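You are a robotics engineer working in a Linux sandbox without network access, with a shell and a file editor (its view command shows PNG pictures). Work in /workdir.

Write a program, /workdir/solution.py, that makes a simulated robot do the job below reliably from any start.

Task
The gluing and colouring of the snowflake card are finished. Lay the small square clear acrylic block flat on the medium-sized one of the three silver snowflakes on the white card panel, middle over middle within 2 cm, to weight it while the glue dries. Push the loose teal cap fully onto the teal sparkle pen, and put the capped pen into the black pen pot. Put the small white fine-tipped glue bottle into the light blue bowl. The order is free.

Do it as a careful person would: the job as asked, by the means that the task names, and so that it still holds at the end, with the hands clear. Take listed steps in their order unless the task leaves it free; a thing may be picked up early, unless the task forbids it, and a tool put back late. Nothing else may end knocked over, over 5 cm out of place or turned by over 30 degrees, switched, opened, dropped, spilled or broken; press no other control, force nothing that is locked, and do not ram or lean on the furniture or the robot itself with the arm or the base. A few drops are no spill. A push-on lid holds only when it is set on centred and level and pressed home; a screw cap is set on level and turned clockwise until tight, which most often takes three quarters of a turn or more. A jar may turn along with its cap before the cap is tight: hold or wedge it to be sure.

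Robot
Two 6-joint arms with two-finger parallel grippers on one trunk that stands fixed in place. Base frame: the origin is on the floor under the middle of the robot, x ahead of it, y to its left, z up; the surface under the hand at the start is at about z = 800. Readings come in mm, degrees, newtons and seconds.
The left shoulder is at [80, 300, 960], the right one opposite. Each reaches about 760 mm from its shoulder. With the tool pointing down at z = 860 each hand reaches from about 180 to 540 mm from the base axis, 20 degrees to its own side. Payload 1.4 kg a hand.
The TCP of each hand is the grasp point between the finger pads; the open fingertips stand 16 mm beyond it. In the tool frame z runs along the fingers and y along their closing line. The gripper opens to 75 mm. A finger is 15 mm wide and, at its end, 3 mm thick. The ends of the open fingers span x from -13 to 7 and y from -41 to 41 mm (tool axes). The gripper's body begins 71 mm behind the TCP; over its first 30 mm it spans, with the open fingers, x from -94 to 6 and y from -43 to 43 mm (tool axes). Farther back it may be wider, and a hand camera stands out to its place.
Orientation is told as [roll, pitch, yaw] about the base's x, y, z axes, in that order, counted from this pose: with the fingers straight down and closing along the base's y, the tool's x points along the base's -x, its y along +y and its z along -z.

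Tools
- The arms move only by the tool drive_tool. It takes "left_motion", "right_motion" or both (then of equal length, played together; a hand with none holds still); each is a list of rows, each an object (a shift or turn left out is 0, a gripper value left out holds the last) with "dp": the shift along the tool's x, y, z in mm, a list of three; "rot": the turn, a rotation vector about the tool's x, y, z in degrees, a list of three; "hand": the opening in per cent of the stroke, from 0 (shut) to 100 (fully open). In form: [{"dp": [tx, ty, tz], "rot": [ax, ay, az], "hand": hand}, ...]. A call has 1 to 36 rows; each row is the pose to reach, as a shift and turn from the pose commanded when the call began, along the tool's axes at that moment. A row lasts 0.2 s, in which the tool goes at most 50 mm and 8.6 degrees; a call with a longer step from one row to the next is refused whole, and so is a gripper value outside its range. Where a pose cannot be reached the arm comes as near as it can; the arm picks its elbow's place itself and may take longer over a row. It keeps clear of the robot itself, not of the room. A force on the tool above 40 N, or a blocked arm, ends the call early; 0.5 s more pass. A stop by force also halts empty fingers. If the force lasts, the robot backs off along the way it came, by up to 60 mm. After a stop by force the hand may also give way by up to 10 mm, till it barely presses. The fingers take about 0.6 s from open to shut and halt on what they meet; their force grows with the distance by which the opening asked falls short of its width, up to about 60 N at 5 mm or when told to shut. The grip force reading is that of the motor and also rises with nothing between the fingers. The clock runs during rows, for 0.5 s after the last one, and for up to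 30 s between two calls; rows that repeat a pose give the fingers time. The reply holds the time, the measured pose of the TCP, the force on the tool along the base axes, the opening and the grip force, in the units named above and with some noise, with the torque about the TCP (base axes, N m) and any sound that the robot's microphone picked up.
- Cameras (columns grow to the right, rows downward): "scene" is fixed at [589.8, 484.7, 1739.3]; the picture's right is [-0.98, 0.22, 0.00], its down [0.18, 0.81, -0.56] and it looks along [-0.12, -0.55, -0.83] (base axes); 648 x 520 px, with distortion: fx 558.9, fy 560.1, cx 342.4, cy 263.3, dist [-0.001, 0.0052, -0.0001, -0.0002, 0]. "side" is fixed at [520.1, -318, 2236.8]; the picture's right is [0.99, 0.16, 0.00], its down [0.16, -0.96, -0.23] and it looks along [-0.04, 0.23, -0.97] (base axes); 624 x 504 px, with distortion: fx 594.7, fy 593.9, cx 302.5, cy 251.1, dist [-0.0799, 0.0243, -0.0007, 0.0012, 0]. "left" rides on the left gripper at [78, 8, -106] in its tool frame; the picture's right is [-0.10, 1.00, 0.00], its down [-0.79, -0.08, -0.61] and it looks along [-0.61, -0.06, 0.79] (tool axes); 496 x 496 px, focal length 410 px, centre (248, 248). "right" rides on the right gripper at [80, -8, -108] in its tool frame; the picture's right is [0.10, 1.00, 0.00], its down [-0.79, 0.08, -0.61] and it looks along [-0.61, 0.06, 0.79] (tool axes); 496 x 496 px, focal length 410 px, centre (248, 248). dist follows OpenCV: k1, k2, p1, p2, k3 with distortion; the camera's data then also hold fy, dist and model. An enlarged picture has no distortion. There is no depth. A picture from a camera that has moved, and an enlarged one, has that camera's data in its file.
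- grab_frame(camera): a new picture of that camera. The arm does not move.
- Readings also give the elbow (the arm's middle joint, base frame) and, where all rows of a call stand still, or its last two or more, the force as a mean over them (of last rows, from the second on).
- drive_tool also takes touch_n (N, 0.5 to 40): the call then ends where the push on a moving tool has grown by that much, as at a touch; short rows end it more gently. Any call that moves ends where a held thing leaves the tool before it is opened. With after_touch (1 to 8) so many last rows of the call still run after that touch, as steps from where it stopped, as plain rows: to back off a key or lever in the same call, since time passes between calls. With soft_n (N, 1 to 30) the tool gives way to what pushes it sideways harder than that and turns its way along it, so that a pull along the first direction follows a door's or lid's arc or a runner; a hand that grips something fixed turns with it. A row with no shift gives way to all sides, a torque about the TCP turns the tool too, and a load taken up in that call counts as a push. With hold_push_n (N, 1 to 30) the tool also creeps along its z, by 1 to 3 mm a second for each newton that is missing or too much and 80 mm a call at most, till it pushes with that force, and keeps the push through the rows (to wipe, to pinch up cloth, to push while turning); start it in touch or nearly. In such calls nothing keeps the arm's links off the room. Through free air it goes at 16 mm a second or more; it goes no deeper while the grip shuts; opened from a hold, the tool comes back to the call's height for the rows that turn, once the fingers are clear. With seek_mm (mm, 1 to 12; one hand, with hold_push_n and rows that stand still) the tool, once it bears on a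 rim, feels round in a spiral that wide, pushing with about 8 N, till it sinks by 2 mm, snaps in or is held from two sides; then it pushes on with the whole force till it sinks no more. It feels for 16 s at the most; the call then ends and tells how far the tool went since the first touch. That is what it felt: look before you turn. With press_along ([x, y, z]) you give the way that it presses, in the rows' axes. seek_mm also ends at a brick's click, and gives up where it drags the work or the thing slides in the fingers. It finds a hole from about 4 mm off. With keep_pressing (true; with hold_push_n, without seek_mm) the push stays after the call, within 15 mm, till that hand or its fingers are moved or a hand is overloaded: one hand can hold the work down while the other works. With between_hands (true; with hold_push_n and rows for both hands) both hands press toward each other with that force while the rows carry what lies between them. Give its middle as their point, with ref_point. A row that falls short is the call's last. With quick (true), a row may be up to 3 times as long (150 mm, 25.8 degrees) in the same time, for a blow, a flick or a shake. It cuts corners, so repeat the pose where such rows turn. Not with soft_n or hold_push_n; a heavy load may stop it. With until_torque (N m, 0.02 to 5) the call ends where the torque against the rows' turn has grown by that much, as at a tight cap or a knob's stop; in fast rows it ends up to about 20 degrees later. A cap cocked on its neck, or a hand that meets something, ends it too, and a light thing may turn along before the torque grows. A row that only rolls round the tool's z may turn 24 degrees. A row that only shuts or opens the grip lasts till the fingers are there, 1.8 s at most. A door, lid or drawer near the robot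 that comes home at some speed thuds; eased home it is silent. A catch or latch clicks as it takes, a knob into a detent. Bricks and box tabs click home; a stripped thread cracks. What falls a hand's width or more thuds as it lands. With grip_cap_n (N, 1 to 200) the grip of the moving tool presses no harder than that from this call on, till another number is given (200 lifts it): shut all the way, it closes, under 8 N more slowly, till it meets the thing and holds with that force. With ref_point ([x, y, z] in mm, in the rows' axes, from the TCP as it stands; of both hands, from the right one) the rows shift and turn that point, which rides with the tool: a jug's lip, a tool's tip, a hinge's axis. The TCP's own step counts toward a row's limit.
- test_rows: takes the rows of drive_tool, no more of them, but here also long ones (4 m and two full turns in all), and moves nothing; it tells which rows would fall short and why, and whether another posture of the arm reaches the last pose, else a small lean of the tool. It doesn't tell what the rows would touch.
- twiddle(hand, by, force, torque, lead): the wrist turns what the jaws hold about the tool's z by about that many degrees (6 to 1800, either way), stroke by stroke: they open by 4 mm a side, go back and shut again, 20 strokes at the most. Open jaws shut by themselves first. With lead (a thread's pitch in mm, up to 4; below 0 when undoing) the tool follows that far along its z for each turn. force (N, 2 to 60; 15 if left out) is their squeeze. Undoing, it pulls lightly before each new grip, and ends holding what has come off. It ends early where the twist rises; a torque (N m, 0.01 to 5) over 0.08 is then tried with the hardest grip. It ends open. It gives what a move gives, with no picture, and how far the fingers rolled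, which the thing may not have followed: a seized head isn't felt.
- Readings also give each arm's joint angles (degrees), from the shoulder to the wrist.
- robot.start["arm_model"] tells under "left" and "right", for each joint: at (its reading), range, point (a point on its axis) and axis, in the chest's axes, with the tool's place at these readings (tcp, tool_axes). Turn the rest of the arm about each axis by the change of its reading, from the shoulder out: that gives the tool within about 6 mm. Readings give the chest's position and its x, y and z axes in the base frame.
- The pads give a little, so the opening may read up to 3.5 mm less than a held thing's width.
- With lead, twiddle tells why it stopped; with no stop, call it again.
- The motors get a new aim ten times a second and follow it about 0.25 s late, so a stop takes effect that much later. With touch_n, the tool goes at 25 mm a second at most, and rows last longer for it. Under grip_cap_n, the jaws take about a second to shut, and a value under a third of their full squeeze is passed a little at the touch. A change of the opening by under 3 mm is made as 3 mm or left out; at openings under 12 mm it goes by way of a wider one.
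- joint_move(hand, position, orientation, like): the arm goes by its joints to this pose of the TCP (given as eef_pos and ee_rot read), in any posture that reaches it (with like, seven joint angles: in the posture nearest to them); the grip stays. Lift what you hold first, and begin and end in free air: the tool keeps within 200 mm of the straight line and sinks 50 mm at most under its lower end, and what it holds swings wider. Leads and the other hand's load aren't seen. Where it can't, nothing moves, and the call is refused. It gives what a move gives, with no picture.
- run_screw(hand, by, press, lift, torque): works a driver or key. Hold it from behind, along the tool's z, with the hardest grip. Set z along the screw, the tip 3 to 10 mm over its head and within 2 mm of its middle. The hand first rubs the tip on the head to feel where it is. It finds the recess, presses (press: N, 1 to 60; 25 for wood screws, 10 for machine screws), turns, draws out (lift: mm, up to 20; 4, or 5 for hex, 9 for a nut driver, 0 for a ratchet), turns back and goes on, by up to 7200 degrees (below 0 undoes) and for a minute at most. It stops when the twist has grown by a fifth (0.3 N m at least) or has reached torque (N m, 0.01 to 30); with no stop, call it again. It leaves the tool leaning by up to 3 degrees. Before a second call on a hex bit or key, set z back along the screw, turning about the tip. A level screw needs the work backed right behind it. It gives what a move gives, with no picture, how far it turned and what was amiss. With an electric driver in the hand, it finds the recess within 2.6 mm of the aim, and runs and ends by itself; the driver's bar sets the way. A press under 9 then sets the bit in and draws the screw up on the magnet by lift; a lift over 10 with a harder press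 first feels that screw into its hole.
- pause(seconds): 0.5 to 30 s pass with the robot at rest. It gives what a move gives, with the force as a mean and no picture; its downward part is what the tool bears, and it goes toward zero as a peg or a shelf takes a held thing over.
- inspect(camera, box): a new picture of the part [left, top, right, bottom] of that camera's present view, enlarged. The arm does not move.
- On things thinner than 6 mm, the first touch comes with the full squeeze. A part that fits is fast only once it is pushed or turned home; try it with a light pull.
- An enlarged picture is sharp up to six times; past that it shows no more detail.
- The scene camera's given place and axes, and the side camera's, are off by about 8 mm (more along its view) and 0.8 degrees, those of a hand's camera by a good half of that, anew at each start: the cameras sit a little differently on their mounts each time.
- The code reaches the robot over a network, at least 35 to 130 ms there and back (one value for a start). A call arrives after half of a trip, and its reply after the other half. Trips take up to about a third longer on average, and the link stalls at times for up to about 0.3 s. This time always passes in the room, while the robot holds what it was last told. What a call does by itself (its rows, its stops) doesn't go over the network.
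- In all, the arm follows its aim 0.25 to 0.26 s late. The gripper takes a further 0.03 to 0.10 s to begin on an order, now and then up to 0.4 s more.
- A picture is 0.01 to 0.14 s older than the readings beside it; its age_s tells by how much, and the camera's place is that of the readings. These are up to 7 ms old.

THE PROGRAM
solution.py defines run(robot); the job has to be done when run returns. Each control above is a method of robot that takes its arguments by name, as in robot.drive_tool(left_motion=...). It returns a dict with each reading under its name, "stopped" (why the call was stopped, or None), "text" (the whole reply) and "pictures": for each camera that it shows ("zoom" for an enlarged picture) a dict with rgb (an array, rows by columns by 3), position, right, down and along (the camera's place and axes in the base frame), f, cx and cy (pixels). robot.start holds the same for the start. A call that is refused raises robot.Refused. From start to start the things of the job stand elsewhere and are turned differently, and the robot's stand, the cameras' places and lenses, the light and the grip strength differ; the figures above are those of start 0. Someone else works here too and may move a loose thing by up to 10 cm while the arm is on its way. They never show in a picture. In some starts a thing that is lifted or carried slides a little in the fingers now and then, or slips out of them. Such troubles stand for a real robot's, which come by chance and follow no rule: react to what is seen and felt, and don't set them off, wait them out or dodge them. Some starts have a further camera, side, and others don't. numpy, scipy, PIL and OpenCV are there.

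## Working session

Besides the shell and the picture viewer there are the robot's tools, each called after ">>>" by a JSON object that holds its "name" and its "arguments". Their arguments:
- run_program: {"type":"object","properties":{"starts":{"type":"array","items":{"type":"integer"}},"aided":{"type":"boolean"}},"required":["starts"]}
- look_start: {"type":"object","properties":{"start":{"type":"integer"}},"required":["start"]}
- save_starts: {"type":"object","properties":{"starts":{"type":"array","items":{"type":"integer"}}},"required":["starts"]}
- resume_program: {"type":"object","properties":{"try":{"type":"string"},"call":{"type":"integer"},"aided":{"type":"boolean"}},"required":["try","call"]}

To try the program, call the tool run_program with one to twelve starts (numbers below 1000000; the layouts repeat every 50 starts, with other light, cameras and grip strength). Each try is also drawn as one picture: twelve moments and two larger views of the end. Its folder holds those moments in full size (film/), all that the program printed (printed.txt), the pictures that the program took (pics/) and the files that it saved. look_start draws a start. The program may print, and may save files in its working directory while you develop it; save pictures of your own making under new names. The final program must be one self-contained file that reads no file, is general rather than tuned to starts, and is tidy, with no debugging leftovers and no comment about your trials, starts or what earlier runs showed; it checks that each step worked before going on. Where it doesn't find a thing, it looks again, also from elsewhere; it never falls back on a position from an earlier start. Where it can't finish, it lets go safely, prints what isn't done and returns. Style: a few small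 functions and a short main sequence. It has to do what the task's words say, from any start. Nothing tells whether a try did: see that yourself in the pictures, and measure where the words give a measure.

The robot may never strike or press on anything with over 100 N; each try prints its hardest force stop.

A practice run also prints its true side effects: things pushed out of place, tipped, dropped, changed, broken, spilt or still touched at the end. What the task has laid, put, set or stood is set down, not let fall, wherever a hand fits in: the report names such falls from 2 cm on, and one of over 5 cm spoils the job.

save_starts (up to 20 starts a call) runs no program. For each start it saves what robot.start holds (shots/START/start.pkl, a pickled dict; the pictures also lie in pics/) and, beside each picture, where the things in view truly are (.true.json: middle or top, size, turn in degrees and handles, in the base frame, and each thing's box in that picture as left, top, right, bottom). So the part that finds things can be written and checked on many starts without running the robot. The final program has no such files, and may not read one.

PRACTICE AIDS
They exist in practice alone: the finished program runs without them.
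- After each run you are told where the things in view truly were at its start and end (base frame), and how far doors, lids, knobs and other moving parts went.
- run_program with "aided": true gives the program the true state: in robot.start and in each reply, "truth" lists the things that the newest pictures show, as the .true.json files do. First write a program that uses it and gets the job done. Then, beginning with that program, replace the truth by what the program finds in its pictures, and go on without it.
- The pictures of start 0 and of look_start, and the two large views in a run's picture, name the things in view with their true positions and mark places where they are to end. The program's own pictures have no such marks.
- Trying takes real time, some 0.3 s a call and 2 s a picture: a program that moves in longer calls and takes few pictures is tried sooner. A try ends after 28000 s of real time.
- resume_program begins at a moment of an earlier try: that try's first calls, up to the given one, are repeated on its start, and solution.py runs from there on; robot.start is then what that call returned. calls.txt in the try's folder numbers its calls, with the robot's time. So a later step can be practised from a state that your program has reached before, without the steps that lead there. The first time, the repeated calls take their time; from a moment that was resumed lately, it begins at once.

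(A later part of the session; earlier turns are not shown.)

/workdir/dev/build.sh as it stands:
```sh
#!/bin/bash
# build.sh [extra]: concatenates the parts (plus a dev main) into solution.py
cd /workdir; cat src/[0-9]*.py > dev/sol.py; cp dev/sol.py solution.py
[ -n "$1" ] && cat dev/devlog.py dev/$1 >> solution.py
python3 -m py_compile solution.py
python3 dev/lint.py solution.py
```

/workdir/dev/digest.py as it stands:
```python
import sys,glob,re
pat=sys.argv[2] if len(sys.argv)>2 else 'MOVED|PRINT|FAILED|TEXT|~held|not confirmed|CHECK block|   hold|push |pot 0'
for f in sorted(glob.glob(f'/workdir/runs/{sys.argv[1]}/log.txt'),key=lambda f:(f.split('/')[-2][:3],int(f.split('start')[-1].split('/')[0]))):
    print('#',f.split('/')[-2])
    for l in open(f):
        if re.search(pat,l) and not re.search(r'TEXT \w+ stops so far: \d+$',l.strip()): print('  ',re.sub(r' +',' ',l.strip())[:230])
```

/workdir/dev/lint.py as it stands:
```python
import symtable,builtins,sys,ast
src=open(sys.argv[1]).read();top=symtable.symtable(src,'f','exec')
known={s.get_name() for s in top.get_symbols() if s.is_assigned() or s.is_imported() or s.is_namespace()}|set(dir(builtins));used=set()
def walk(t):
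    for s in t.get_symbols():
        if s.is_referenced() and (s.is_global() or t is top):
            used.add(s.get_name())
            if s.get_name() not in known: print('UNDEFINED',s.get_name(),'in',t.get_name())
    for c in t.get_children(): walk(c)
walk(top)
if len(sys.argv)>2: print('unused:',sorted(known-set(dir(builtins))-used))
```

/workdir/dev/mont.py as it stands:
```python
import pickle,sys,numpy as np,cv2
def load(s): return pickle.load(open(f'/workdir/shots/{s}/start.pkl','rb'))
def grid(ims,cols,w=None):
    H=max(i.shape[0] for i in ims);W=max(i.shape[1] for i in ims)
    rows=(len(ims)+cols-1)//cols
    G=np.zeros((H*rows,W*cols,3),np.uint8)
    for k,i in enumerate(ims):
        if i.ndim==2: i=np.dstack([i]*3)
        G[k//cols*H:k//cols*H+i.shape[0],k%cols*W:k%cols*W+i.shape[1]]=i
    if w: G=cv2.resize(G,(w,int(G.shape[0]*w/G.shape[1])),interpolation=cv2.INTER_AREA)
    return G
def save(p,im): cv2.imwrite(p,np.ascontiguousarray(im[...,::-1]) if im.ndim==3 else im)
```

>>> {"name": "resume_program", "arguments": {"try": "036_start23", "call": 272, "aided": true}}

```text
start 23: the program ran to its end; ended at 453 s after 58 calls; force stops 0; side effects: none; picture: runs/038_start23/film.png
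truly, at the start (base frame, mm): small acrylic block middle [496.0, 95.0, 805.0], turned 100.0 degrees; medium silver snowflake middle [677.0, 53.0, 804.0], turned -88.0 degrees; teal sparkle pen middle [445.0, 149.0, 806.0], turned -90.0 degrees; pen pot middle [477.0, 382.0, 849.0], turned 26.0 degrees; fine-tip glue bottle middle [525.0, -70.0, 812.0], turned -90.0 degrees; blue sorting bowl middle [377.0, -157.0, 821.0], turned -167.0 degrees; marker pen middle [461.0, 377.0, 871.0], turned 132.0 degrees; pencil middle [475.0, 350.0, 889.0], turned 88.0 degrees; pen middle [454.0, 399.0, 875.0], turned -38.0 degrees; pen middle [501.0, 367.0, 875.0], turned 146.0 degrees; pencil middle [479.0, 414.0, 889.0], turned -93.0 degrees; pen middle [503.0, 393.0, 875.0], turned -152.0 degrees; silver sparkle pen middle [614.0, -318.0, 806.0], turned 95.0 degrees; silver pen cap middle [619.0, -374.0, 806.0], turned 95.0 degrees; teal pen cap middle [510.0, 180.0, 820.0], turned -90.0 degrees; gold sparkle pen middle [651.0, -322.0, 806.0], turned 98.0 degrees
truly, at the end (base frame, mm): small acrylic block middle [675.0, 52.0, 809.0], turned 69.0 degrees; medium silver snowflake middle [676.0, 53.0, 804.0], turned -88.0 degrees; teal sparkle pen middle [483.0, 385.0, 873.0], turned 0.0 degrees; pen pot middle [477.0, 382.0, 849.0], turned 26.0 degrees; fine-tip glue bottle middle [377.0, -155.0, 828.0], turned -14.0 degrees; blue sorting bowl middle [377.0, -157.0, 821.0], turned -167.0 degrees; teal pen cap middle [483.0, 385.0, 929.0], turned -25.0 degrees; pencil middle [475.0, 350.0, 889.0], turned 88.0 degrees; pen middle [454.0, 399.0, 875.0], turned -38.0 degrees; marker pen middle [461.0, 377.0, 871.0], turned 132.0 degrees; pencil middle [479.0, 414.0,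 889.0], turned -93.0 degrees; pen middle [501.0, 367.0, 875.0], turned 146.0 degrees; pen middle [503.0, 393.0, 875.0], turned -152.0 degrees; glue nozzle middle [385.0, -118.0, 840.0], turned -14.0 degrees; large acrylic block middle [605.0, 325.0, 806.0], turned -82.0 degrees; silver sparkle pen middle [614.0, -318.0, 806.0], turned 95.0 degrees
```

```bash
cd /workdir && dev/build.sh m_g.py; tail -12 runs/038_start23/log.txt | cut -c1-160
```

```text
UNDEFINED tweak in run
403s PRINT Setback: the block is no longer where it was seen.
  flake [0. 0. 0.] 0.125
412s inspect scene block@[564.6  65.5 805. ]/85:0.73 -> block@[564.6  65.  805. ]/85:0.68 cpu0.1
412s best_grasp block@[564.6  65.  805. ]/85:0.68 -> left h270 p46 a0 cpu0.4
  confirm block 0.68 [0. 0. 0.]
  grip left 47.0 30.8 [559.7  65.6 819.3] [-6.8, 2.1, 1.4]
435s lift block@[564.6  65.  805. ]/85:0.68 left h270 p46 a0 -> left cpu0.3
  flake [0. 0. 0.] 0.132
  flake [ 50. -46.   0.] 0.045
CHECK block 0.44 seen [-2.  -0.2  5. ] true [-1. -1.  5.]
== lay_block_on_flake 453s [-17. -33. 108.  60.  77. -15.] [-19. -35. 108.  61.  78. -10.]
True
```

>>> {"name": "run_program", "arguments": {"starts": [31,32,33,34,35,36,50,51,52,53,54,55], "aided": true}}

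```text
start 31: the program ran to its end; ended at 404 s after 278 calls; force stops 0; side effects: none; picture: runs/039_start31/film.png
truly, at the start (base frame, mm): small acrylic block middle [400.0, 87.0, 805.0], turned -86.0 degrees; medium silver snowflake middle [677.0, 103.0, 804.0], turned -88.0 degrees; teal sparkle pen middle [445.0, 199.0, 806.0], turned -90.0 degrees; pen pot middle [443.0, 497.0, 849.0], turned -86.0 degrees; fine-tip glue bottle middle [525.0, -20.0, 812.0], turned -90.0 degrees; blue sorting bowl middle [468.0, -171.0, 821.0], turned -76.0 degrees; teal pen cap middle [510.0, 230.0, 820.0], turned -90.0 degrees; pen middle [444.0, 469.0, 875.0], turned 96.0 degrees; pen middle [420.0, 480.0, 875.0], turned 34.0 degrees; pencil middle [472.0, 483.0, 889.0], turned 155.0 degrees; pencil middle [414.0, 510.0, 889.0], turned -24.0 degrees; marker pen middle [444.0, 514.0, 871.0], turned 21.0 degrees; pen middle [467.0, 512.0, 875.0], turned -150.0 degrees; silver sparkle pen middle [614.0, -268.0, 806.0], turned 95.0 degrees; large acrylic block middle [605.0, 375.0, 806.0], turned -82.0 degrees; silver pen cap middle [619.0, -324.0, 806.0], turned 95.0 degrees
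truly, at the end (base frame, mm): small acrylic block middle [678.0, 102.0, 809.0], turned -108.0 degrees; medium silver snowflake middle [676.0, 103.0, 804.0], turned -88.0 degrees; teal sparkle pen middle [448.0, 493.0, 873.0], turned 32.0 degrees; pen pot middle [443.0, 497.0, 849.0], turned -86.0 degrees; fine-tip glue bottle middle [467.0, -173.0, 827.0], turned -90.0 degrees; blue sorting bowl middle [468.0, -171.0, 821.0], turned -76.0 degrees; teal pen cap middle [448.0, 493.0, 929.0], turned 45.0 degrees; pen middle [420.0, 480.0, 875.0], turned 34.0 degrees; pencil middle [414.0, 510.0, 889.0], turned -24.0 degrees; pen middle [444.0, 469.0, 875.0], turned 96.0 degrees; pencil middle [472.0, 483.0, 889.0], turned 155.0 degrees; marker pen middle [444.0, 514.0, 871.0], turned 21.0 degrees; pen middle [467.0, 512.0, 875.0], turned -150.0 degrees; glue nozzle middle [505.0, -173.0, 839.0], turned -90.0 degrees; large acrylic block middle [605.0, 375.0, 806.0], turned -82.0 degrees; medium snowflake die middle [595.0, -425.0, 800.0], turned -90.0 degrees

start 32: the program ran to its end; ended at 457 s after 326 calls; force stops 0; side effects: none; picture: runs/039_start32/film.png
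truly, at the start (base frame, mm): small acrylic block middle [468.0, -52.0, 805.0], turned 95.0 degrees; medium silver snowflake middle [727.0, 3.0, 804.0], turned -88.0 degrees; teal sparkle pen middle [495.0, 99.0, 806.0], turned -90.0 degrees; pen pot middle [508.0, 311.0, 849.0], turned -89.0 degrees; fine-tip glue bottle middle [575.0, -120.0, 812.0], turned -90.0 degrees; blue sorting bowl middle [473.0, -324.0, 821.0], turned 3.0 degrees; pencil middle [480.0, 326.0, 889.0], turned -27.0 degrees; pen middle [484.0, 295.0, 875.0], turned 31.0 degrees; pen middle [508.0, 283.0, 875.0], turned 93.0 degrees; marker pen middle [510.0, 328.0, 871.0], turned 18.0 degrees; pen middle [532.0, 325.0, 875.0], turned -153.0 degrees; pencil middle [536.0, 296.0, 889.0], turned 152.0 degrees; silver sparkle pen middle [664.0, -368.0, 806.0], turned 95.0 degrees; glue nozzle middle [615.0, -120.0, 812.0], turned -90.0 degrees; silver pen cap middle [669.0, -424.0, 806.0], turned 95.0 degrees; teal pen cap middle [560.0, 130.0, 820.0], turned -90.0 degrees
truly, at the end (base frame, mm): small acrylic block middle [727.0, 2.0, 809.0], turned 65.0 degrees; medium silver snowflake middle [729.0, 1.0, 804.0], turned -88.0 degrees; teal sparkle pen middle [509.0, 304.0, 873.0], turned -1.0 degrees; pen pot middle [508.0, 311.0, 849.0], turned -89.0 degrees; fine-tip glue bottle middle [473.0, -325.0, 827.0], turned -90.0 degrees; blue sorting bowl middle [473.0, -324.0, 821.0], turned 3.0 degrees; pencil middle [480.0, 326.0, 889.0], turned -27.0 degrees; teal pen cap middle [509.0, 304.0, 929.0], turned -50.0 degrees; pen middle [484.0, 295.0, 875.0], turned 31.0 degrees; pen middle [508.0, 283.0, 875.0], turned 93.0 degrees; marker pen middle [510.0, 328.0, 871.0], turned 18.0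 degrees; pencil middle [536.0, 296.0, 889.0], turned 152.0 degrees; pen middle [532.0, 325.0, 875.0], turned -153.0 degrees; glue nozzle middle [511.0, -325.0, 839.0], turned -90.0 degrees

start 33: the program ran to its end; ended at 471 s after 324 calls; force stops 0; side effects: none; picture: runs/039_start33/film.png
truly, at the start (base frame, mm): small acrylic block middle [584.0, -53.0, 805.0], turned -15.0 degrees; medium silver snowflake middle [727.0, 3.0, 804.0], turned -88.0 degrees; teal sparkle pen middle [495.0, 99.0, 806.0], turned -90.0 degrees; pen pot middle [520.0, 251.0, 849.0], turned 130.0 degrees; fine-tip glue bottle middle [575.0, -120.0, 812.0], turned -90.0 degrees; blue sorting bowl middle [541.0, -339.0, 821.0], turned 139.0 degrees; pencil middle [489.0, 245.0, 889.0], turned 11.0 degrees; pen middle [502.0, 273.0, 875.0], turned -48.0 degrees; pen middle [510.0, 225.0, 875.0], turned 66.0 degrees; pen middle [528.0, 278.0, 875.0], turned -110.0 degrees; marker pen middle [529.0, 237.0, 871.0], turned -123.0 degrees; pencil middle [551.0, 257.0, 889.0], turned -168.0 degrees; silver sparkle pen middle [664.0, -368.0, 806.0], turned 95.0 degrees; glue nozzle middle [615.0, -120.0, 812.0], turned -90.0 degrees; teal pen cap middle [560.0, 130.0, 820.0], turned -90.0 degrees; silver pen cap middle [669.0, -424.0, 806.0], turned 95.0 degrees
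truly, at the end (base frame, mm): small acrylic block middle [720.0, 5.0, 809.0], turned -24.0 degrees; medium silver snowflake middle [727.0, 3.0, 804.0], turned -88.0 degrees; teal sparkle pen middle [519.0, 255.0, 873.0], turned -45.0 degrees; pen pot middle [520.0, 251.0, 849.0], turned 130.0 degrees; fine-tip glue bottle middle [544.0, -339.0, 828.0], turned -91.0 degrees; blue sorting bowl middle [541.0, -339.0, 821.0], turned 139.0 degrees; teal pen cap middle [519.0, 255.0, 929.0], turned -135.0 degrees; pencil middle [489.0, 245.0, 889.0], turned 11.0 degrees; pen middle [502.0, 273.0, 875.0], turned -47.0 degrees; pen middle [528.0, 278.0, 875.0], turned -110.0 degrees; pen middle [510.0, 225.0, 875.0], turned 66.0 degrees; pencil middle [551.0, 257.0, 889.0], turned -167.0 degrees; marker pen middle [529.0, 237.0, 871.0], turned -123.0 degrees; glue nozzle middle [581.0, -339.0, 840.0], turned -91.0 degrees

start 34: the program ran to its end; ended at 484 s after 340 calls; force stops 0; side effects: none; picture: runs/039_start34/film.png
truly, at the start (base frame, mm): small acrylic block middle [469.0, -6.0, 805.0], turned -131.0 degrees; medium silver snowflake middle [627.0, 53.0, 804.0], turned -88.0 degrees; teal sparkle pen middle [395.0, 149.0, 806.0], turned -90.0 degrees; pen pot middle [393.0, 289.0, 849.0], turned 154.0 degrees; fine-tip glue bottle middle [475.0, -70.0, 812.0], turned -90.0 degrees; blue sorting bowl middle [441.0, -226.0, 821.0], turned -95.0 degrees; pencil middle [419.0, 307.0, 889.0], turned -144.0 degrees; large acrylic block middle [555.0, 325.0, 806.0], turned -82.0 degrees; marker pen middle [407.0, 280.0, 871.0], turned -99.0 degrees; pen middle [390.0, 318.0, 875.0], turned -86.0 degrees; pen middle [394.0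, 261.0, 875.0], turned 90.0 degrees; pen middle [368.0, 302.0, 875.0], turned -24.0 degrees; teal pen cap middle [460.0, 180.0, 820.0], turned -90.0 degrees; pencil middle [367.0, 271.0, 889.0], turned 35.0 degrees; cream note card middle [655.0, 325.0, 800.0], turned -87.0 degrees; white background card middle [570.0, 450.0, 800.0], turned -94.0 degrees
truly, at the end (base frame, mm): small acrylic block middle [629.0, 53.0, 809.0], turned -114.0 degrees; medium silver snowflake middle [627.0, 53.0, 804.0], turned -88.0 degrees; teal sparkle pen middle [392.0, 291.0, 873.0], turned -52.0 degrees; pen pot middle [393.0, 289.0, 849.0], turned 154.0 degrees; fine-tip glue bottle middle [444.0, -227.0, 828.0], turned -90.0 degrees; blue sorting bowl middle [441.0, -226.0, 821.0], turned -95.0 degrees; teal pen cap middle [392.0, 291.0, 929.0], turned -176.0 degrees; pencil middle [367.0, 271.0, 889.0], turned 35.0 degrees; pen middle [368.0, 302.0, 875.0], turned -24.0 degrees; pen middle [390.0, 318.0, 874.0], turned -86.0 degrees; pencil middle [419.0, 307.0, 889.0], turned -144.0 degrees; pen middle [394.0, 261.0, 875.0], turned 90.0 degrees; marker pen middle [407.0, 280.0, 871.0], turned -99.0 degrees; glue nozzle middle [482.0, -227.0, 840.0], turned -90.0 degrees; large acrylic block middle [555.0, 325.0, 806.0], turned -82.0 degrees; silver sparkle pen middle [564.0, -318.0, 806.0], turned 95.0 degrees

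start 35: the program ran to its end; ended at 389 s after 271 calls; force stops 0; side effects: none; picture: runs/039_start35/film.png
truly, at the start (base frame, mm): small acrylic block middle [475.0, 0.0, 805.0], turned 60.0 degrees; medium silver snowflake middle [727.0, 53.0, 804.0], turned -88.0 degrees; teal sparkle pen middle [495.0, 149.0, 806.0], turned -90.0 degrees; pen pot middle [493.0, 300.0, 849.0], turned -169.0 degrees; fine-tip glue bottle middle [575.0, -70.0, 812.0], turned -90.0 degrees; blue sorting bowl middle [516.0, -286.0, 821.0], turned -44.0 degrees; pen middle [465.0, 296.0, 875.0], turned 13.0 degrees; pen middle [473.0, 321.0, 875.0], turned -49.0 degrees; pencil middle [483.0, 270.0, 889.0], turned 72.0 degrees; pencil middle [503.0, 330.0, 889.0], turned -107.0 degrees; marker pen middle [510.0, 301.0, 871.0], turned -63.0 degrees; pen middle [511.0, 278.0, 875.0], turned 127.0 degrees; silver sparkle pen middle [664.0, -318.0, 806.0], turned 95.0 degrees; teal pen cap middle [560.0, 180.0, 820.0], turned -90.0 degrees; silver pen cap middle [669.0, -374.0, 806.0], turned 95.0 degrees; gold sparkle pen middle [701.0, -322.0, 806.0], turned 98.0 degrees
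truly, at the end (base frame, mm): small acrylic block middle [724.0, 52.0, 809.0], turned 70.0 degrees; medium silver snowflake middle [727.0, 53.0, 804.0], turned -88.0 degrees; teal sparkle pen middle [491.0, 300.0, 873.0], turned -1.0 degrees; pen pot middle [493.0, 300.0, 849.0], turned -169.0 degrees; fine-tip glue bottle middle [519.0, -288.0, 828.0], turned -90.0 degrees; blue sorting bowl middle [516.0, -286.0, 821.0], turned -44.0 degrees; teal pen cap middle [491.0, 300.0, 929.0], turned -129.0 degrees; pen middle [465.0, 296.0, 875.0], turned 13.0 degrees; pen middle [473.0, 321.0, 875.0], turned -49.0 degrees; pencil middle [483.0, 270.0, 889.0], turned 72.0 degrees; pencil middle [503.0, 330.0, 889.0], turned -107.0 degrees; pen middle [511.0, 278.0, 875.0], turned 127.0 degrees; marker pen middle [510.0, 301.0, 871.0], turned -63.0 degrees; glue nozzle middle [557.0, -288.0, 840.0], turned -90.0 degrees

start 36: the program ran to its end; ended at 417 s after 317 calls; force stops 0; side effects: none; picture: runs/039_start36/film.png
truly, at the start (base frame, mm): small acrylic block middle [511.0, -67.0, 805.0], turned -3.0 degrees; medium silver snowflake middle [727.0, 3.0, 804.0], turned -88.0 degrees; teal sparkle pen middle [495.0, 99.0, 806.0], turned -90.0 degrees; pen pot middle [459.0, 303.0, 849.0], turned 176.0 degrees; fine-tip glue bottle middle [575.0, -120.0, 812.0], turned -90.0 degrees; blue sorting bowl middle [413.0, -255.0, 821.0], turned 165.0 degrees; pen middle [431.0, 306.0, 875.0], turned -2.0 degrees; pencil middle [441.0, 276.0, 889.0], turned 57.0 degrees; pen middle [445.0, 328.0, 875.0], turned -64.0 degrees; pen middle [471.0, 277.0, 875.0], turned 112.0 degrees; marker pen middle [475.0, 300.0, 871.0], turned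 -77.0 degrees; pencil middle [476.0, 330.0, 889.0], turned -122.0 degrees; silver sparkle pen middle [664.0, -368.0, 806.0], turned 95.0 degrees; glue nozzle middle [615.0, -120.0, 812.0], turned -90.0 degrees; teal pen cap middle [560.0, 130.0, 820.0], turned -90.0 degrees; silver pen cap middle [669.0, -424.0, 806.0], turned 95.0 degrees
truly, at the end (base frame, mm): small acrylic block middle [720.0, 5.0, 809.0], turned -24.0 degrees; medium silver snowflake middle [727.0, 3.0, 804.0], turned -88.0 degrees; teal sparkle pen middle [457.0, 306.0, 873.0], turned -27.0 degrees; pen pot middle [459.0, 303.0, 849.0], turned 176.0 degrees; fine-tip glue bottle middle [412.0, -256.0, 827.0], turned -40.0 degrees; blue sorting bowl middle [413.0, -254.0, 821.0], turned 164.0 degrees; teal pen cap middle [457.0, 306.0, 929.0], turned -13.0 degrees; pen middle [431.0, 306.0, 875.0], turned -2.0 degrees; pencil middle [441.0, 276.0, 889.0], turned 57.0 degrees; pen middle [445.0, 328.0, 875.0], turned -64.0 degrees; pencil middle [476.0, 330.0, 889.0], turned -122.0 degrees; pen middle [471.0, 277.0, 875.0], turned 112.0 degrees; marker pen middle [475.0, 300.0, 871.0], turned -77.0 degrees; glue nozzle middle [437.0, -226.0, 839.0], turned -40.0 degrees

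start 50: the program ran to its end; ended at 462 s after 330 calls; force stops 0; side effects: none; picture: runs/039_start50/film.png
truly, at the start (base frame, mm): small acrylic block middle [452.0, -39.0, 805.0], turned -28.0 degrees; medium silver snowflake middle [727.0, 3.0, 804.0], turned -88.0 degrees; teal sparkle pen middle [495.0, 99.0, 806.0], turned -90.0 degrees; pen pot middle [446.0, 280.0, 849.0], turned 5.0 degrees; fine-tip glue bottle middle [575.0, -120.0, 812.0], turned -90.0 degrees; blue sorting bowl middle [487.0, -332.0, 821.0], turned 37.0 degrees; pen middle [430.0, 304.0, 875.0], turned -59.0 degrees; marker pen middle [429.0, 281.0, 871.0], turned 112.0 degrees; pencil middle [433.0, 251.0, 889.0], turned 67.0 degrees; pencil middle [459.0, 309.0, 889.0], turned -114.0 degrees; pen middle [463.0, 257.0, 875.0], turned 125.0 degrees; pen middle [474.0, 282.0, 875.0], turned -173.0 degrees; silver sparkle pen middle [664.0, -368.0, 806.0], turned 95.0 degrees; glue nozzle middle [615.0, -120.0, 812.0], turned -90.0 degrees; silver pen cap middle [669.0, -424.0, 806.0], turned 95.0 degrees; teal pen cap middle [560.0, 130.0, 820.0], turned -90.0 degrees
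truly, at the end (base frame, mm): small acrylic block middle [719.0, 4.0, 809.0], turned -24.0 degrees; medium silver snowflake middle [708.0, 13.0, 804.0], turned -92.0 degrees; teal sparkle pen middle [453.0, 275.0, 873.0], turned -12.0 degrees; pen pot middle [446.0, 280.0, 849.0], turned 5.0 degrees; fine-tip glue bottle middle [489.0, -334.0, 828.0], turned -90.0 degrees; blue sorting bowl middle [487.0, -332.0, 821.0], turned 37.0 degrees; teal pen cap middle [453.0, 275.0, 929.0], turned -102.0 degrees; pen middle [430.0, 304.0, 875.0], turned -59.0 degrees; pencil middle [433.0, 251.0, 889.0], turned 67.0 degrees; pencil middle [459.0, 309.0, 889.0], turned -114.0 degrees; marker pen middle [429.0, 281.0, 871.0], turned 112.0 degrees; pen middle [463.0, 257.0, 875.0], turned 125.0 degrees; pen middle [474.0, 282.0, 875.0], turned -173.0 degrees; glue nozzle middle [527.0, -334.0, 840.0], turned -90.0 degrees

start 51: the program ran to its end; ended at 406 s after 275 calls; force stops 0; side effects: none; picture: runs/039_start51/film.png
truly, at the start (base frame, mm): small acrylic block middle [462.0, -12.0, 805.0], turned 119.0 degrees; medium silver snowflake middle [627.0, 53.0, 804.0], turned -88.0 degrees; teal sparkle pen middle [395.0, 149.0, 806.0], turned -90.0 degrees; pen pot middle [455.0, 393.0, 849.0], turned -88.0 degrees; fine-tip glue bottle middle [475.0, -70.0, 812.0], turned -90.0 degrees; blue sorting bowl middle [311.0, -175.0, 821.0], turned -164.0 degrees; pen middle [431.0, 377.0, 875.0], turned 32.0 degrees; pencil middle [427.0, 407.0, 889.0], turned -26.0 degrees; pen middle [455.0, 365.0, 875.0], turned 94.0 degrees; silver sparkle pen middle [564.0, -318.0, 806.0], turned 95.0 degrees; marker pen middle [456.0, 410.0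, 871.0], turned 19.0 degrees; pencil middle [483.0, 378.0, 889.0], turned 153.0 degrees; pen middle [479.0, 407.0, 875.0], turned -152.0 degrees; silver pen cap middle [569.0, -374.0, 806.0], turned 95.0 degrees; teal pen cap middle [460.0, 180.0, 820.0], turned -90.0 degrees; gold sparkle pen middle [601.0, -322.0, 806.0], turned 98.0 degrees
truly, at the end (base frame, mm): small acrylic block middle [628.0, 53.0, 809.0], turned 156.0 degrees; medium silver snowflake middle [626.0, 53.0, 804.0], turned -88.0 degrees; teal sparkle pen middle [458.0, 385.0, 873.0], turned 3.0 degrees; pen pot middle [455.0, 393.0, 849.0], turned -88.0 degrees; fine-tip glue bottle middle [311.0, -174.0, 827.0], turned -1.0 degrees; blue sorting bowl middle [311.0, -175.0, 821.0], turned -164.0 degrees; teal pen cap middle [458.0, 385.0, 929.0], turned -12.0 degrees; pencil middle [427.0, 407.0, 889.0], turned -26.0 degrees; pen middle [431.0, 377.0, 875.0], turned 32.0 degrees; pen middle [455.0, 365.0, 875.0], turned 94.0 degrees; pencil middle [483.0, 378.0, 889.0], turned 153.0 degrees; marker pen middle [456.0, 410.0, 871.0], turned 19.0 degrees; pen middle [479.0, 407.0, 875.0], turned -152.0 degrees; glue nozzle middle [311.0, -136.0, 839.0], turned -1.0 degrees; large acrylic block middle [555.0, 325.0, 806.0], turned -82.0 degrees; silver sparkle pen middle [564.0, -318.0, 806.0], turned 95.0 degrees

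start 52: the program ran to its end; ended at 425 s after 281 calls; force stops 0; side effects: none; picture: runs/039_start52/film.png
truly, at the start (base frame, mm): small acrylic block middle [472.0, -49.0, 805.0], turned 103.0 degrees; medium silver snowflake middle [727.0, 3.0, 804.0], turned -88.0 degrees; teal sparkle pen middle [495.0, 99.0, 806.0], turned -90.0 degrees; pen pot middle [505.0, 321.0, 849.0], turned -76.0 degrees; fine-tip glue bottle middle [575.0, -120.0, 812.0], turned -90.0 degrees; blue sorting bowl middle [576.0, -382.0, 821.0], turned 98.0 degrees; pencil middle [474.0, 329.0, 889.0], turned -14.0 degrees; pen middle [485.0, 300.0, 875.0], turned 44.0 degrees; marker pen middle [503.0, 338.0, 871.0], turned 30.0 degrees; pen middle [511.0, 294.0, 875.0], turned 106.0 degrees; pen middle [526.0, 340.0, 875.0], turned -140.0 degrees; pencil middle [536.0, 312.0, 889.0], turned 165.0 degrees; silver sparkle pen middle [664.0, -368.0, 806.0], turned 95.0 degrees; glue nozzle middle [615.0, -120.0, 812.0], turned -90.0 degrees; silver pen cap middle [669.0, -424.0, 806.0], turned 95.0 degrees; teal pen cap middle [560.0, 130.0, 820.0], turned -90.0 degrees
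truly, at the end (base frame, mm): small acrylic block middle [717.0, -1.0, 809.0], turned 114.0 degrees; medium silver snowflake middle [727.0, 3.0, 804.0], turned -88.0 degrees; teal sparkle pen middle [507.0, 313.0, 873.0], turned -10.0 degrees; pen pot middle [505.0, 321.0, 849.0], turned -76.0 degrees; fine-tip glue bottle middle [575.0, -384.0, 827.0], turned -90.0 degrees; blue sorting bowl middle [576.0, -382.0, 821.0], turned 98.0 degrees; pencil middle [474.0, 329.0, 889.0], turned -14.0 degrees; teal pen cap middle [507.0, 313.0, 929.0], turned -50.0 degrees; pen middle [485.0, 300.0, 875.0], turned 44.0 degrees; marker pen middle [503.0, 338.0, 871.0], turned 31.0 degrees; pen middle [511.0, 294.0, 875.0], turned 106.0 degrees; pen middle [526.0, 340.0, 875.0], turned -140.0 degrees; pencil middle [536.0, 312.0, 889.0], turned 165.0 degrees; glue nozzle middle [613.0, -384.0, 839.0], turned -90.0 degrees

start 53: the program ran to its end; ended at 446 s after 285 calls; force stops 0; side effects: none; picture: runs/039_start53/film.png
truly, at the start (base frame, mm): small acrylic block middle [481.0, -26.0, 805.0], turned 19.0 degrees; medium silver snowflake middle [727.0, 3.0, 804.0], turned -88.0 degrees; teal sparkle pen middle [495.0, 99.0, 806.0], turned -90.0 degrees; pen pot middle [453.0, 313.0, 849.0], turned 66.0 degrees; fine-tip glue bottle middle [575.0, -120.0, 812.0], turned -90.0 degrees; blue sorting bowl middle [520.0, -359.0, 821.0], turned -27.0 degrees; pen middle [425.0, 311.0, 875.0], turned 2.0 degrees; pencil middle [434.0, 339.0, 889.0], turned -53.0 degrees; marker pen middle [444.0, 299.0, 871.0], turned 172.0 degrees; pen middle [465.0, 338.0, 875.0], turned -112.0 degrees; pencil middle [472.0, 287.0, 889.0], turned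 128.0 degrees; pen middle [481.0, 317.0, 875.0], turned -174.0 degrees; silver sparkle pen middle [664.0, -368.0, 806.0], turned 95.0 degrees; glue nozzle middle [615.0, -120.0, 812.0], turned -90.0 degrees; silver pen cap middle [669.0, -424.0, 806.0], turned 95.0 degrees; teal pen cap middle [560.0, 130.0, 820.0], turned -90.0 degrees
truly, at the end (base frame, mm): small acrylic block middle [722.0, 3.0, 809.0], turned -25.0 degrees; medium silver snowflake middle [727.0, 3.0, 804.0], turned -88.0 degrees; teal sparkle pen middle [459.0, 319.0, 873.0], turned 23.0 degrees; pen pot middle [453.0, 313.0, 849.0], turned 66.0 degrees; fine-tip glue bottle middle [519.0, -360.0, 827.0], turned -91.0 degrees; blue sorting bowl middle [520.0, -359.0, 821.0], turned -27.0 degrees; teal pen cap middle [459.0, 319.0, 929.0], turned -23.0 degrees; pencil middle [434.0, 339.0, 889.0], turned -53.0 degrees; pen middle [425.0, 311.0, 875.0], turned 2.0 degrees; marker pen middle [444.0, 299.0, 871.0], turned 173.0 degrees; pencil middle [472.0, 287.0, 889.0], turned 128.0 degrees; pen middle [465.0, 338.0, 875.0], turned -112.0 degrees; pen middle [481.0, 317.0, 875.0], turned -174.0 degrees; glue nozzle middle [557.0, -361.0, 838.0], turned -91.0 degrees

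start 54: the program ran to its end; ended at 424 s after 287 calls; force stops 0; side effects: none; picture: runs/039_start54/film.png
truly, at the start (base frame, mm): small acrylic block middle [459.0, -67.0, 805.0], turned 144.0 degrees; medium silver snowflake middle [677.0, -47.0, 804.0], turned -88.0 degrees; teal sparkle pen middle [445.0, 49.0, 806.0], turned -90.0 degrees; pen pot middle [396.0, 241.0, 849.0], turned -92.0 degrees; fine-tip glue bottle middle [525.0, -170.0, 812.0], turned -90.0 degrees; blue sorting bowl middle [413.0, -270.0, 821.0], turned -154.0 degrees; pen middle [421.0, 253.0, 875.0], turned -156.0 degrees; pencil middle [423.0, 224.0, 889.0], turned 149.0 degrees; marker pen middle [399.0, 257.0, 871.0], turned 14.0 degrees; pen middle [394.0, 213.0, 875.0], turned 90.0 degrees; pencil middle [369.0, 258.0, 889.0], turned -30.0 degrees; pen middle [371.0, 227.0, 875.0], turned 28.0 degrees; large acrylic block middle [605.0, 225.0, 806.0], turned -82.0 degrees; white background card middle [620.0, 350.0, 800.0], turned -94.0 degrees; glue nozzle middle [565.0, -170.0, 812.0], turned -90.0 degrees; teal pen cap middle [510.0, 80.0, 820.0], turned -90.0 degrees
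truly, at the end (base frame, mm): small acrylic block middle [677.0, -48.0, 809.0], turned -157.0 degrees; medium silver snowflake middle [677.0, -47.0, 804.0], turned -88.0 degrees; teal sparkle pen middle [401.0, 232.0, 873.0], turned -75.0 degrees; pen pot middle [396.0, 241.0, 849.0], turned -92.0 degrees; fine-tip glue bottle middle [412.0, -271.0, 827.0], turned -39.0 degrees; blue sorting bowl middle [413.0, -270.0, 821.0], turned -154.0 degrees; teal pen cap middle [401.0, 232.0, 929.0], turned -90.0 degrees; pencil middle [369.0, 258.0, 889.0], turned -30.0 degrees; pen middle [371.0, 227.0, 875.0], turned 28.0 degrees; marker pen middle [399.0, 257.0, 871.0], turned 14.0 degrees; pen middle [421.0, 253.0, 875.0], turned -156.0 degrees; pencil middle [423.0, 224.0, 889.0], turned 149.0 degrees; pen middle [394.0, 213.0, 875.0], turned 90.0 degrees; glue nozzle middle [436.0, -241.0, 838.0], turned -39.0 degrees; silver sparkle pen middle [614.0, -418.0, 806.0], turned 95.0 degrees; large acrylic block middle [605.0, 225.0, 806.0], turned -82.0 degrees

start 55: the program ran to its end; ended at 422 s after 289 calls; force stops 0; side effects: none; picture: runs/039_start55/film.png
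truly, at the start (base frame, mm): small acrylic block middle [505.0, -4.0, 805.0], turned 43.0 degrees; medium silver snowflake middle [727.0, 53.0, 804.0], turned -88.0 degrees; teal sparkle pen middle [495.0, 149.0, 806.0], turned -90.0 degrees; pen pot middle [445.0, 312.0, 849.0], turned 27.0 degrees; fine-tip glue bottle middle [575.0, -70.0, 812.0], turned -90.0 degrees; blue sorting bowl middle [451.0, -131.0, 821.0], turned -5.0 degrees; pen middle [422.0, 328.0, 875.0], turned -37.0 degrees; marker pen middle [429.0, 307.0, 871.0], turned 133.0 degrees; pencil middle [444.0, 280.0, 889.0], turned 89.0 degrees; pencil middle [447.0, 344.0, 889.0], turned -92.0 degrees; pen middle [470.0, 297.0, 875.0], turned 147.0 degrees; pen middle [471.0, 324.0, 875.0], turned -151.0 degrees; silver sparkle pen middle [664.0, -318.0, 806.0], turned 95.0 degrees; teal pen cap middle [560.0, 180.0, 820.0], turned -90.0 degrees; silver pen cap middle [669.0, -374.0, 806.0], turned 95.0 degrees; gold sparkle pen middle [701.0, -322.0, 806.0], turned 98.0 degrees
truly, at the end (base frame, mm): small acrylic block middle [730.0, 52.0, 809.0], turned 69.0 degrees; medium silver snowflake middle [727.0, 52.0, 804.0], turned -88.0 degrees; teal sparkle pen middle [449.0, 308.0, 873.0], turned 12.0 degrees; pen pot middle [445.0, 312.0, 849.0], turned 27.0 degrees; fine-tip glue bottle middle [455.0, -130.0, 828.0], turned -90.0 degrees; blue sorting bowl middle [451.0, -131.0, 821.0], turned -5.0 degrees; teal pen cap middle [449.0, 308.0, 929.0], turned -79.0 degrees; pen middle [422.0, 328.0, 875.0], turned -37.0 degrees; pencil middle [447.0, 344.0, 889.0], turned -92.0 degrees; pencil middle [444.0, 280.0, 889.0], turned 89.0 degrees; marker pen middle [429.0, 307.0, 871.0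], turned 133.0 degrees; pen middle [471.0, 324.0, 875.0], turned -151.0 degrees; pen middle [470.0, 297.0, 874.0], turned 147.0 degrees; glue nozzle middle [493.0, -130.0, 841.0], turned -90.0 degrees
```

```bash
cd /workdir; python3 dev/digest.py '039_*' 'MOVED|PRINT|CRASH|TEXT|== set|~held|CHECK block' | grep -v "joint 4 at its end"; tail -32 runs/039_start50/log.txt | cut -c1-200
```

```text
# 039_start31
   CHECK block 0.54 seen [ 1.4 -0.1 5. ] true [ 2. -1. 5.]
   404s PRINT Done.
# 039_start32
   TEXT left stopped in row 4 (left hand): the held thing left the tool; the commanded pose is now the measured one
   396s PRINT Setback: left hand: stopped in row 4 (left hand): the held thing left the tool; the commanded pose is now the measured one.
   ~MOVED small acrylic block [468. -52. 805.] -> [463. -46. 805.] yaw 96.0 tilt 0 between 382s and 410s
   CHECK block 0.46 seen [-0.2 -0. 5. ] true [-2. 1. 5.]
   457s PRINT Done.
# 039_start33
   == set_down 240s [-16. -33. 109. 62. 79. -11.] [-14. -29. 108. 63. 80. -12.]
   240s PRINT Setback: the pen had to be moved first.
   ~held teal sparkle pen left off in tool by [ 4.3 -2.2 -7.8] scene 397.1
   ~held teal sparkle pen left off in tool by [-0.9 -3.6 -1.4] scene 405.2
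   CHECK block 0.33 seen [-6.4 2.3 5. ] true [-7. 2. 5.]
   470s PRINT Done.
# 039_start34
   == set_down 247s [-15. -32. 108. 62. 79. -11.] [-17. -33. 108. 61. 79. -11.]
   247s PRINT Setback: the pen had to be moved first.
   ~held teal pen cap left off in tool by [ 6.4 0.8 -14.2] right 364.8
   ~held teal pen cap left off in tool by [ 1.1 0.2 -0.6] right 368.9
   CHECK block 0.51 seen [1.7 0.3 5. ] true [2. 0. 5.]
   484s PRINT Done.
# 039_start35
   CHECK block 0.62 seen [-2.6 -1.2 5. ] true [-3. -1. 5.]
   389s PRINT Done.
# 039_start36
   ~MOVED small acrylic block [511. -67. 805.] -> [578. -67. 805.] yaw -8.0 tilt 0 between 162s and 181s
   338s PRINT Setback: the pen pot is no longer where it was seen.
   CHECK block 0.49 seen [-6.3 2.5 5. ] true [-7. 2. 5.]
   417s PRINT Done.
# 039_start50
   ~MOVED medium silver snowflake [727. 3. 804.] -> [721. 7. 806.] yaw -90.0 tilt 5 between 390s and 413s
   413s PRINT Setback: the block is not seen in the middle of the snowflake.
   ~MOVED small acrylic block [703. 15. 810.] -> [699. 17. 810.] yaw -22.0 tilt 2 between 413s and 417s
   ~MOVED small acrylic block [699. 17. 810.] -> [691. 21. 810.] yaw -22.0 tilt 2 between 417s and 428s
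   ~MOVED medium silver snowflake [719. 8. 806.] -> [714. 10. 806.] yaw -92.0 tilt 5 between 417s and 428s
   ~MOVED small silver snowflake [769. 33. 804.] -> [754. 40. 805.] yaw -69.0 tilt 0 between 390s and 428s
   ~MOVED white card panel [768. -5. 804.] -> [753. 3. 804.] yaw -131.0 tilt 0 between 390s and 428s
   ~MOVED large silver snowflake [784. -34. 804.] -> [768. -27. 804.] yaw -36.0 tilt 0 between 171s and 428s
   ~MOVED medium silver snowflake [714. 10. 806.] -> [708. 13. 805.] yaw -92.0 tilt 4 between 428s and 441s
   ~MOVED small silver snowflake [754. 40. 805.] -> [747. 44. 805.] yaw -68.0 tilt 0 between 428s and 441s
   ~MOVED white card panel [753. 3. 804.] -> [746. 6. 804.] yaw -131.0 tilt 0 between 428s and 441s
   ~MOVED large silver snowflake [768. -27. 804.] -> [760. -23. 804.] yaw -37.0 tilt 0 between 428s and 441s
   CHECK block 0.44 seen [10.5 -9.8 5. ] true [11. -9. 5.]
   462s PRINT Done.
# 039_start51
   ~held teal sparkle pen left off in tool by [ 3.7 -1.1 -7. ] scene 333.3
   CHECK block 0.51 seen [1. 0.1 5. ] true [2. 0. 5.]
   406s PRINT Done.
# 039_start52
   CHECK block 0.42 seen [-9.7 -4. 5. ] true [-10. -4. 5.]
   425s PRINT Done.
# 039_start53
   CHECK block 0.49 seen [-3.9 0.2 5. ] true [-5. 0. 5.]
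   446s PRINT Done.
# 039_start54
   CHECK block 0.43 seen [ 2.6 -7.5 5. ] true [ 0. -1. 5.]
   423s PRINT Done.
# 039_start55
   CHECK block 0.51 seen [ 2.7 -0.3 5. ] true [3. 0. 5.]
   422s PRINT Done.
== put_pen_in_pot 369s [-17. -32. 108.  61.  78. -12.] [-16. -32. 109.  62.  78. -13.]
  flake [0. 0. 0.] 0.143
369s inspect scene block@[453.9 -39.3 805. ]/62:0.48 -> block@[453.9 -39.3 805. ]/62:0.53 cpu0.2
369s best_grasp block@[453.9 -39.3 805. ]/62:0.53 -> left h270 p42 a-20 cpu0.3
  confirm block 0.55 [ 0.2 -1.8  0. ]
  grip left 47.0 27.2 [429.9 -27.9 816.2] [-0.6, 0.0, -0.3]
390s lift block@[453.9 -39.3 805. ]/62:0.53 left h270 p42 a-20 -> left cpu0.4
  flake [0. 0. 0.] 0.146
   ~MOVED medium silver snowflake [727.   3. 804.] -> [721.   7. 806.] yaw -90.0 tilt 5 between 390s and 413s
  flake [ 44. -42.   0.] 0.045
413s PRINT Setback: the block is not seen in the middle of the snowflake.
   ~MOVED small acrylic block [703.  15. 810.] -> [699.  17. 810.] yaw -22.0 tilt 2 between 413s and 417s
  flake [-6.  6.  0.] 0.049
417s inspect scene block@[704.7  17.1 809. ]/68:0.51 -> block@[700.5  18.8 809. ]/69:0.52 cpu0.1
417s best_grasp block@[700.5  18.8 809. ]/69:0.52 -> left h270 p42 a-20 cpu0.3
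   ~MOVED small acrylic block [699.  17. 810.] -> [691.  21. 810.] yaw -22.0 tilt 2 between 417s and 428s
   ~MOVED medium silver snowflake [719.   8. 806.] -> [714.  10. 806.] yaw -92.0 tilt 5 between 417s and 428s
   ~MOVED small silver snowflake [769.  33. 804.] -> [754.  40. 805.] yaw -69.0 tilt 0 between 390s and 428s
   ~MOVED white card panel [768.  -5. 804.] -> [753.   3. 804.] yaw -131.0 tilt 0 between 390s and 428s
   ~MOVED large silver snowflake [784. -34. 804.] -> [768. -27. 804.] yaw -36.0 tilt 0 between 171s and 428s
  confirm block 0.42 [-8.4  3.3  0. ]
  grip left 47.0 26.4 [668.6  31.6 819.9] [1.0, 0.1, 0.8]
441s lift block@[700.5  18.8 809. ]/69:0.52 left h270 p42 a-20 -> left cpu0.5
   ~MOVED medium silver snowflake [714.  10. 806.] -> [708.  13. 805.] yaw -92.0 tilt 4 between 428s and 441s
   ~MOVED small silver snowflake [754.  40. 805.] -> [747.  44. 805.] yaw -68.0 tilt 0 between 428s and 441s
   ~MOVED white card panel [753.   3. 804.] -> [746.   6. 804.] yaw -131.0 tilt 0 between 428s and 441s
   ~MOVED large silver snowflake [768. -27. 804.] -> [760. -23. 804.] yaw -37.0 tilt 0 between 428s and 441s
  flake [-19.  10.   0.] 0.069
  flake [-18.  12.   0.] 0.081
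CHECK block 0.44 seen [10.5 -9.8  5. ] true [11. -9.  5.]
== lay_block_on_flake 462s [-17. -33. 108.  61.  77. -12.] [-16. -32. 109.  62.  78. -13.]
462s PRINT Done.
```

```bash
cd /workdir && ls runs/039_start50/pics/*.png | sort -t/ -k4 -n | tail -16; ls runs/039_start50/film; tail -75 runs/039_start50/calls.txt | tr '\n' ';'; cat dev/lastpics.py; python3 dev/lastpics.py 12 039_start50
```

```text
runs/039_start50/pics/277_scene.png
runs/039_start50/pics/286_scene.png
runs/039_start50/pics/292_zoom.png
runs/039_start50/pics/293_zoom.png
runs/039_start50/pics/294_zoom.png
runs/039_start50/pics/295_zoom.png
runs/039_start50/pics/298_left.png
runs/039_start50/pics/311_zoom.png
runs/039_start50/pics/325_zoom.png
runs/039_start50/pics/326_zoom.png
runs/039_start50/pics/330_zoom.png
runs/039_start50/pics/331_zoom.png
runs/039_start50/pics/336_left.png
runs/039_start50/pics/348_zoom.png
runs/039_start50/pics/362_zoom.png
runs/039_start50/pics/363_zoom.png
00_0s.png
01_22s.png
02_55s.png
03_80s.png
04_112s.png
05_148s.png
06_182s.png
07_220s.png
08_284s.png
09_339s.png
10_401s.png
11_462s.png
256 361.3 s drive_tool;257 361.3 s grab_frame;258 362.1 s drive_tool;259 363.1 s drive_tool;260 364.6 s drive_tool;261 368.1 s drive_tool;262 368.9 s drive_tool;263 368.9 s inspect;264 369.1 s inspect;265 369.2 s inspect;266 369.3 s inspect;267 372.7 s drive_tool;268 378.3 s drive_tool;269 378.4 s grab_frame;270 379.3 s drive_tool;271 380.5 s drive_tool;272 381.6 s drive_tool;273 382.6 s drive_tool;274 383.8 s drive_tool;275 384.6 s drive_tool;276 385.4 s drive_tool;277 386.2 s drive_tool;278 388.0 s drive_tool;279 389.0 s drive_tool;280 390.3 s drive_tool;281 390.4 s inspect;282 395.4 s drive_tool;283 396.3 s drive_tool;284 397.1 s drive_tool;285 398.3 s drive_tool;286 399.5 s drive_tool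;287 400.2 s drive_tool;288 401.1 s drive_tool;289 402.1 s drive_tool;290 403.1 s drive_tool;291 404.4 s drive_tool;292 412.6 s drive_tool;293 413.4 s drive_tool;294 413.4 s inspect;295 413.5 s inspect;296 415.2 s pause;297 416.2 s drive_tool;298 417.2 s drive_tool;299 417.2 s inspect;300 417.3 s inspect;301 420.4 s drive_tool;302 426.9 s drive_tool;303 427.7 s drive_tool;304 427.8 s grab_frame;305 429.2 s drive_tool;306 430.4 s drive_tool;307 431.6 s drive_tool;308 432.7 s drive_tool;309 433.9 s drive_tool;310 434.9 s drive_tool;311 435.7 s drive_tool;312 436.4 s drive_tool;313 438.2 s drive_tool;314 439.2 s drive_tool;315 440.8 s drive_tool;316 440.9 s inspect;317 443.7 s drive_tool;318 444.5 s drive_tool;319 445.7 s drive_tool;320 447.1 s drive_tool;321 448.1 s drive_tool;322 448.9 s drive_tool;323 449.9 s drive_tool;324 450.8 s drive_tool;325 452.2 s drive_tool;326 460.3 s drive_tool;327 461.1 s drive_tool;328 461.8 s drive_tool;329 461.9 s inspect;330 462.0 s inspect;import sys,glob;sys.path.insert(0,'/workdir/dev')
from mont import *
from PIL import Image
n=int(sys.argv[1]);ims=[]
for r in sys.argv[2:]:
    fs=sorted(glob.glob(f'/workdir/runs/{r}/pics/*.png'),key=lambda f:int(f.split('/')[-1].split('_')[0]))[-n:]
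    print([f.split('/')[-1] for f in fs]);ims+=[np.array(Image.open(f).convert('RGB')) for f in fs]
save('/workdir/v/last.png',grid(ims,min(4,len(ims)),1400))
['294_zoom.png', '295_zoom.png', '298_left.png', '311_zoom.png', '325_zoom.png', '326_zoom.png', '330_zoom.png', '331_zoom.png', '336_left.png', '348_zoom.png', '362_zoom.png', '363_zoom.png']
```

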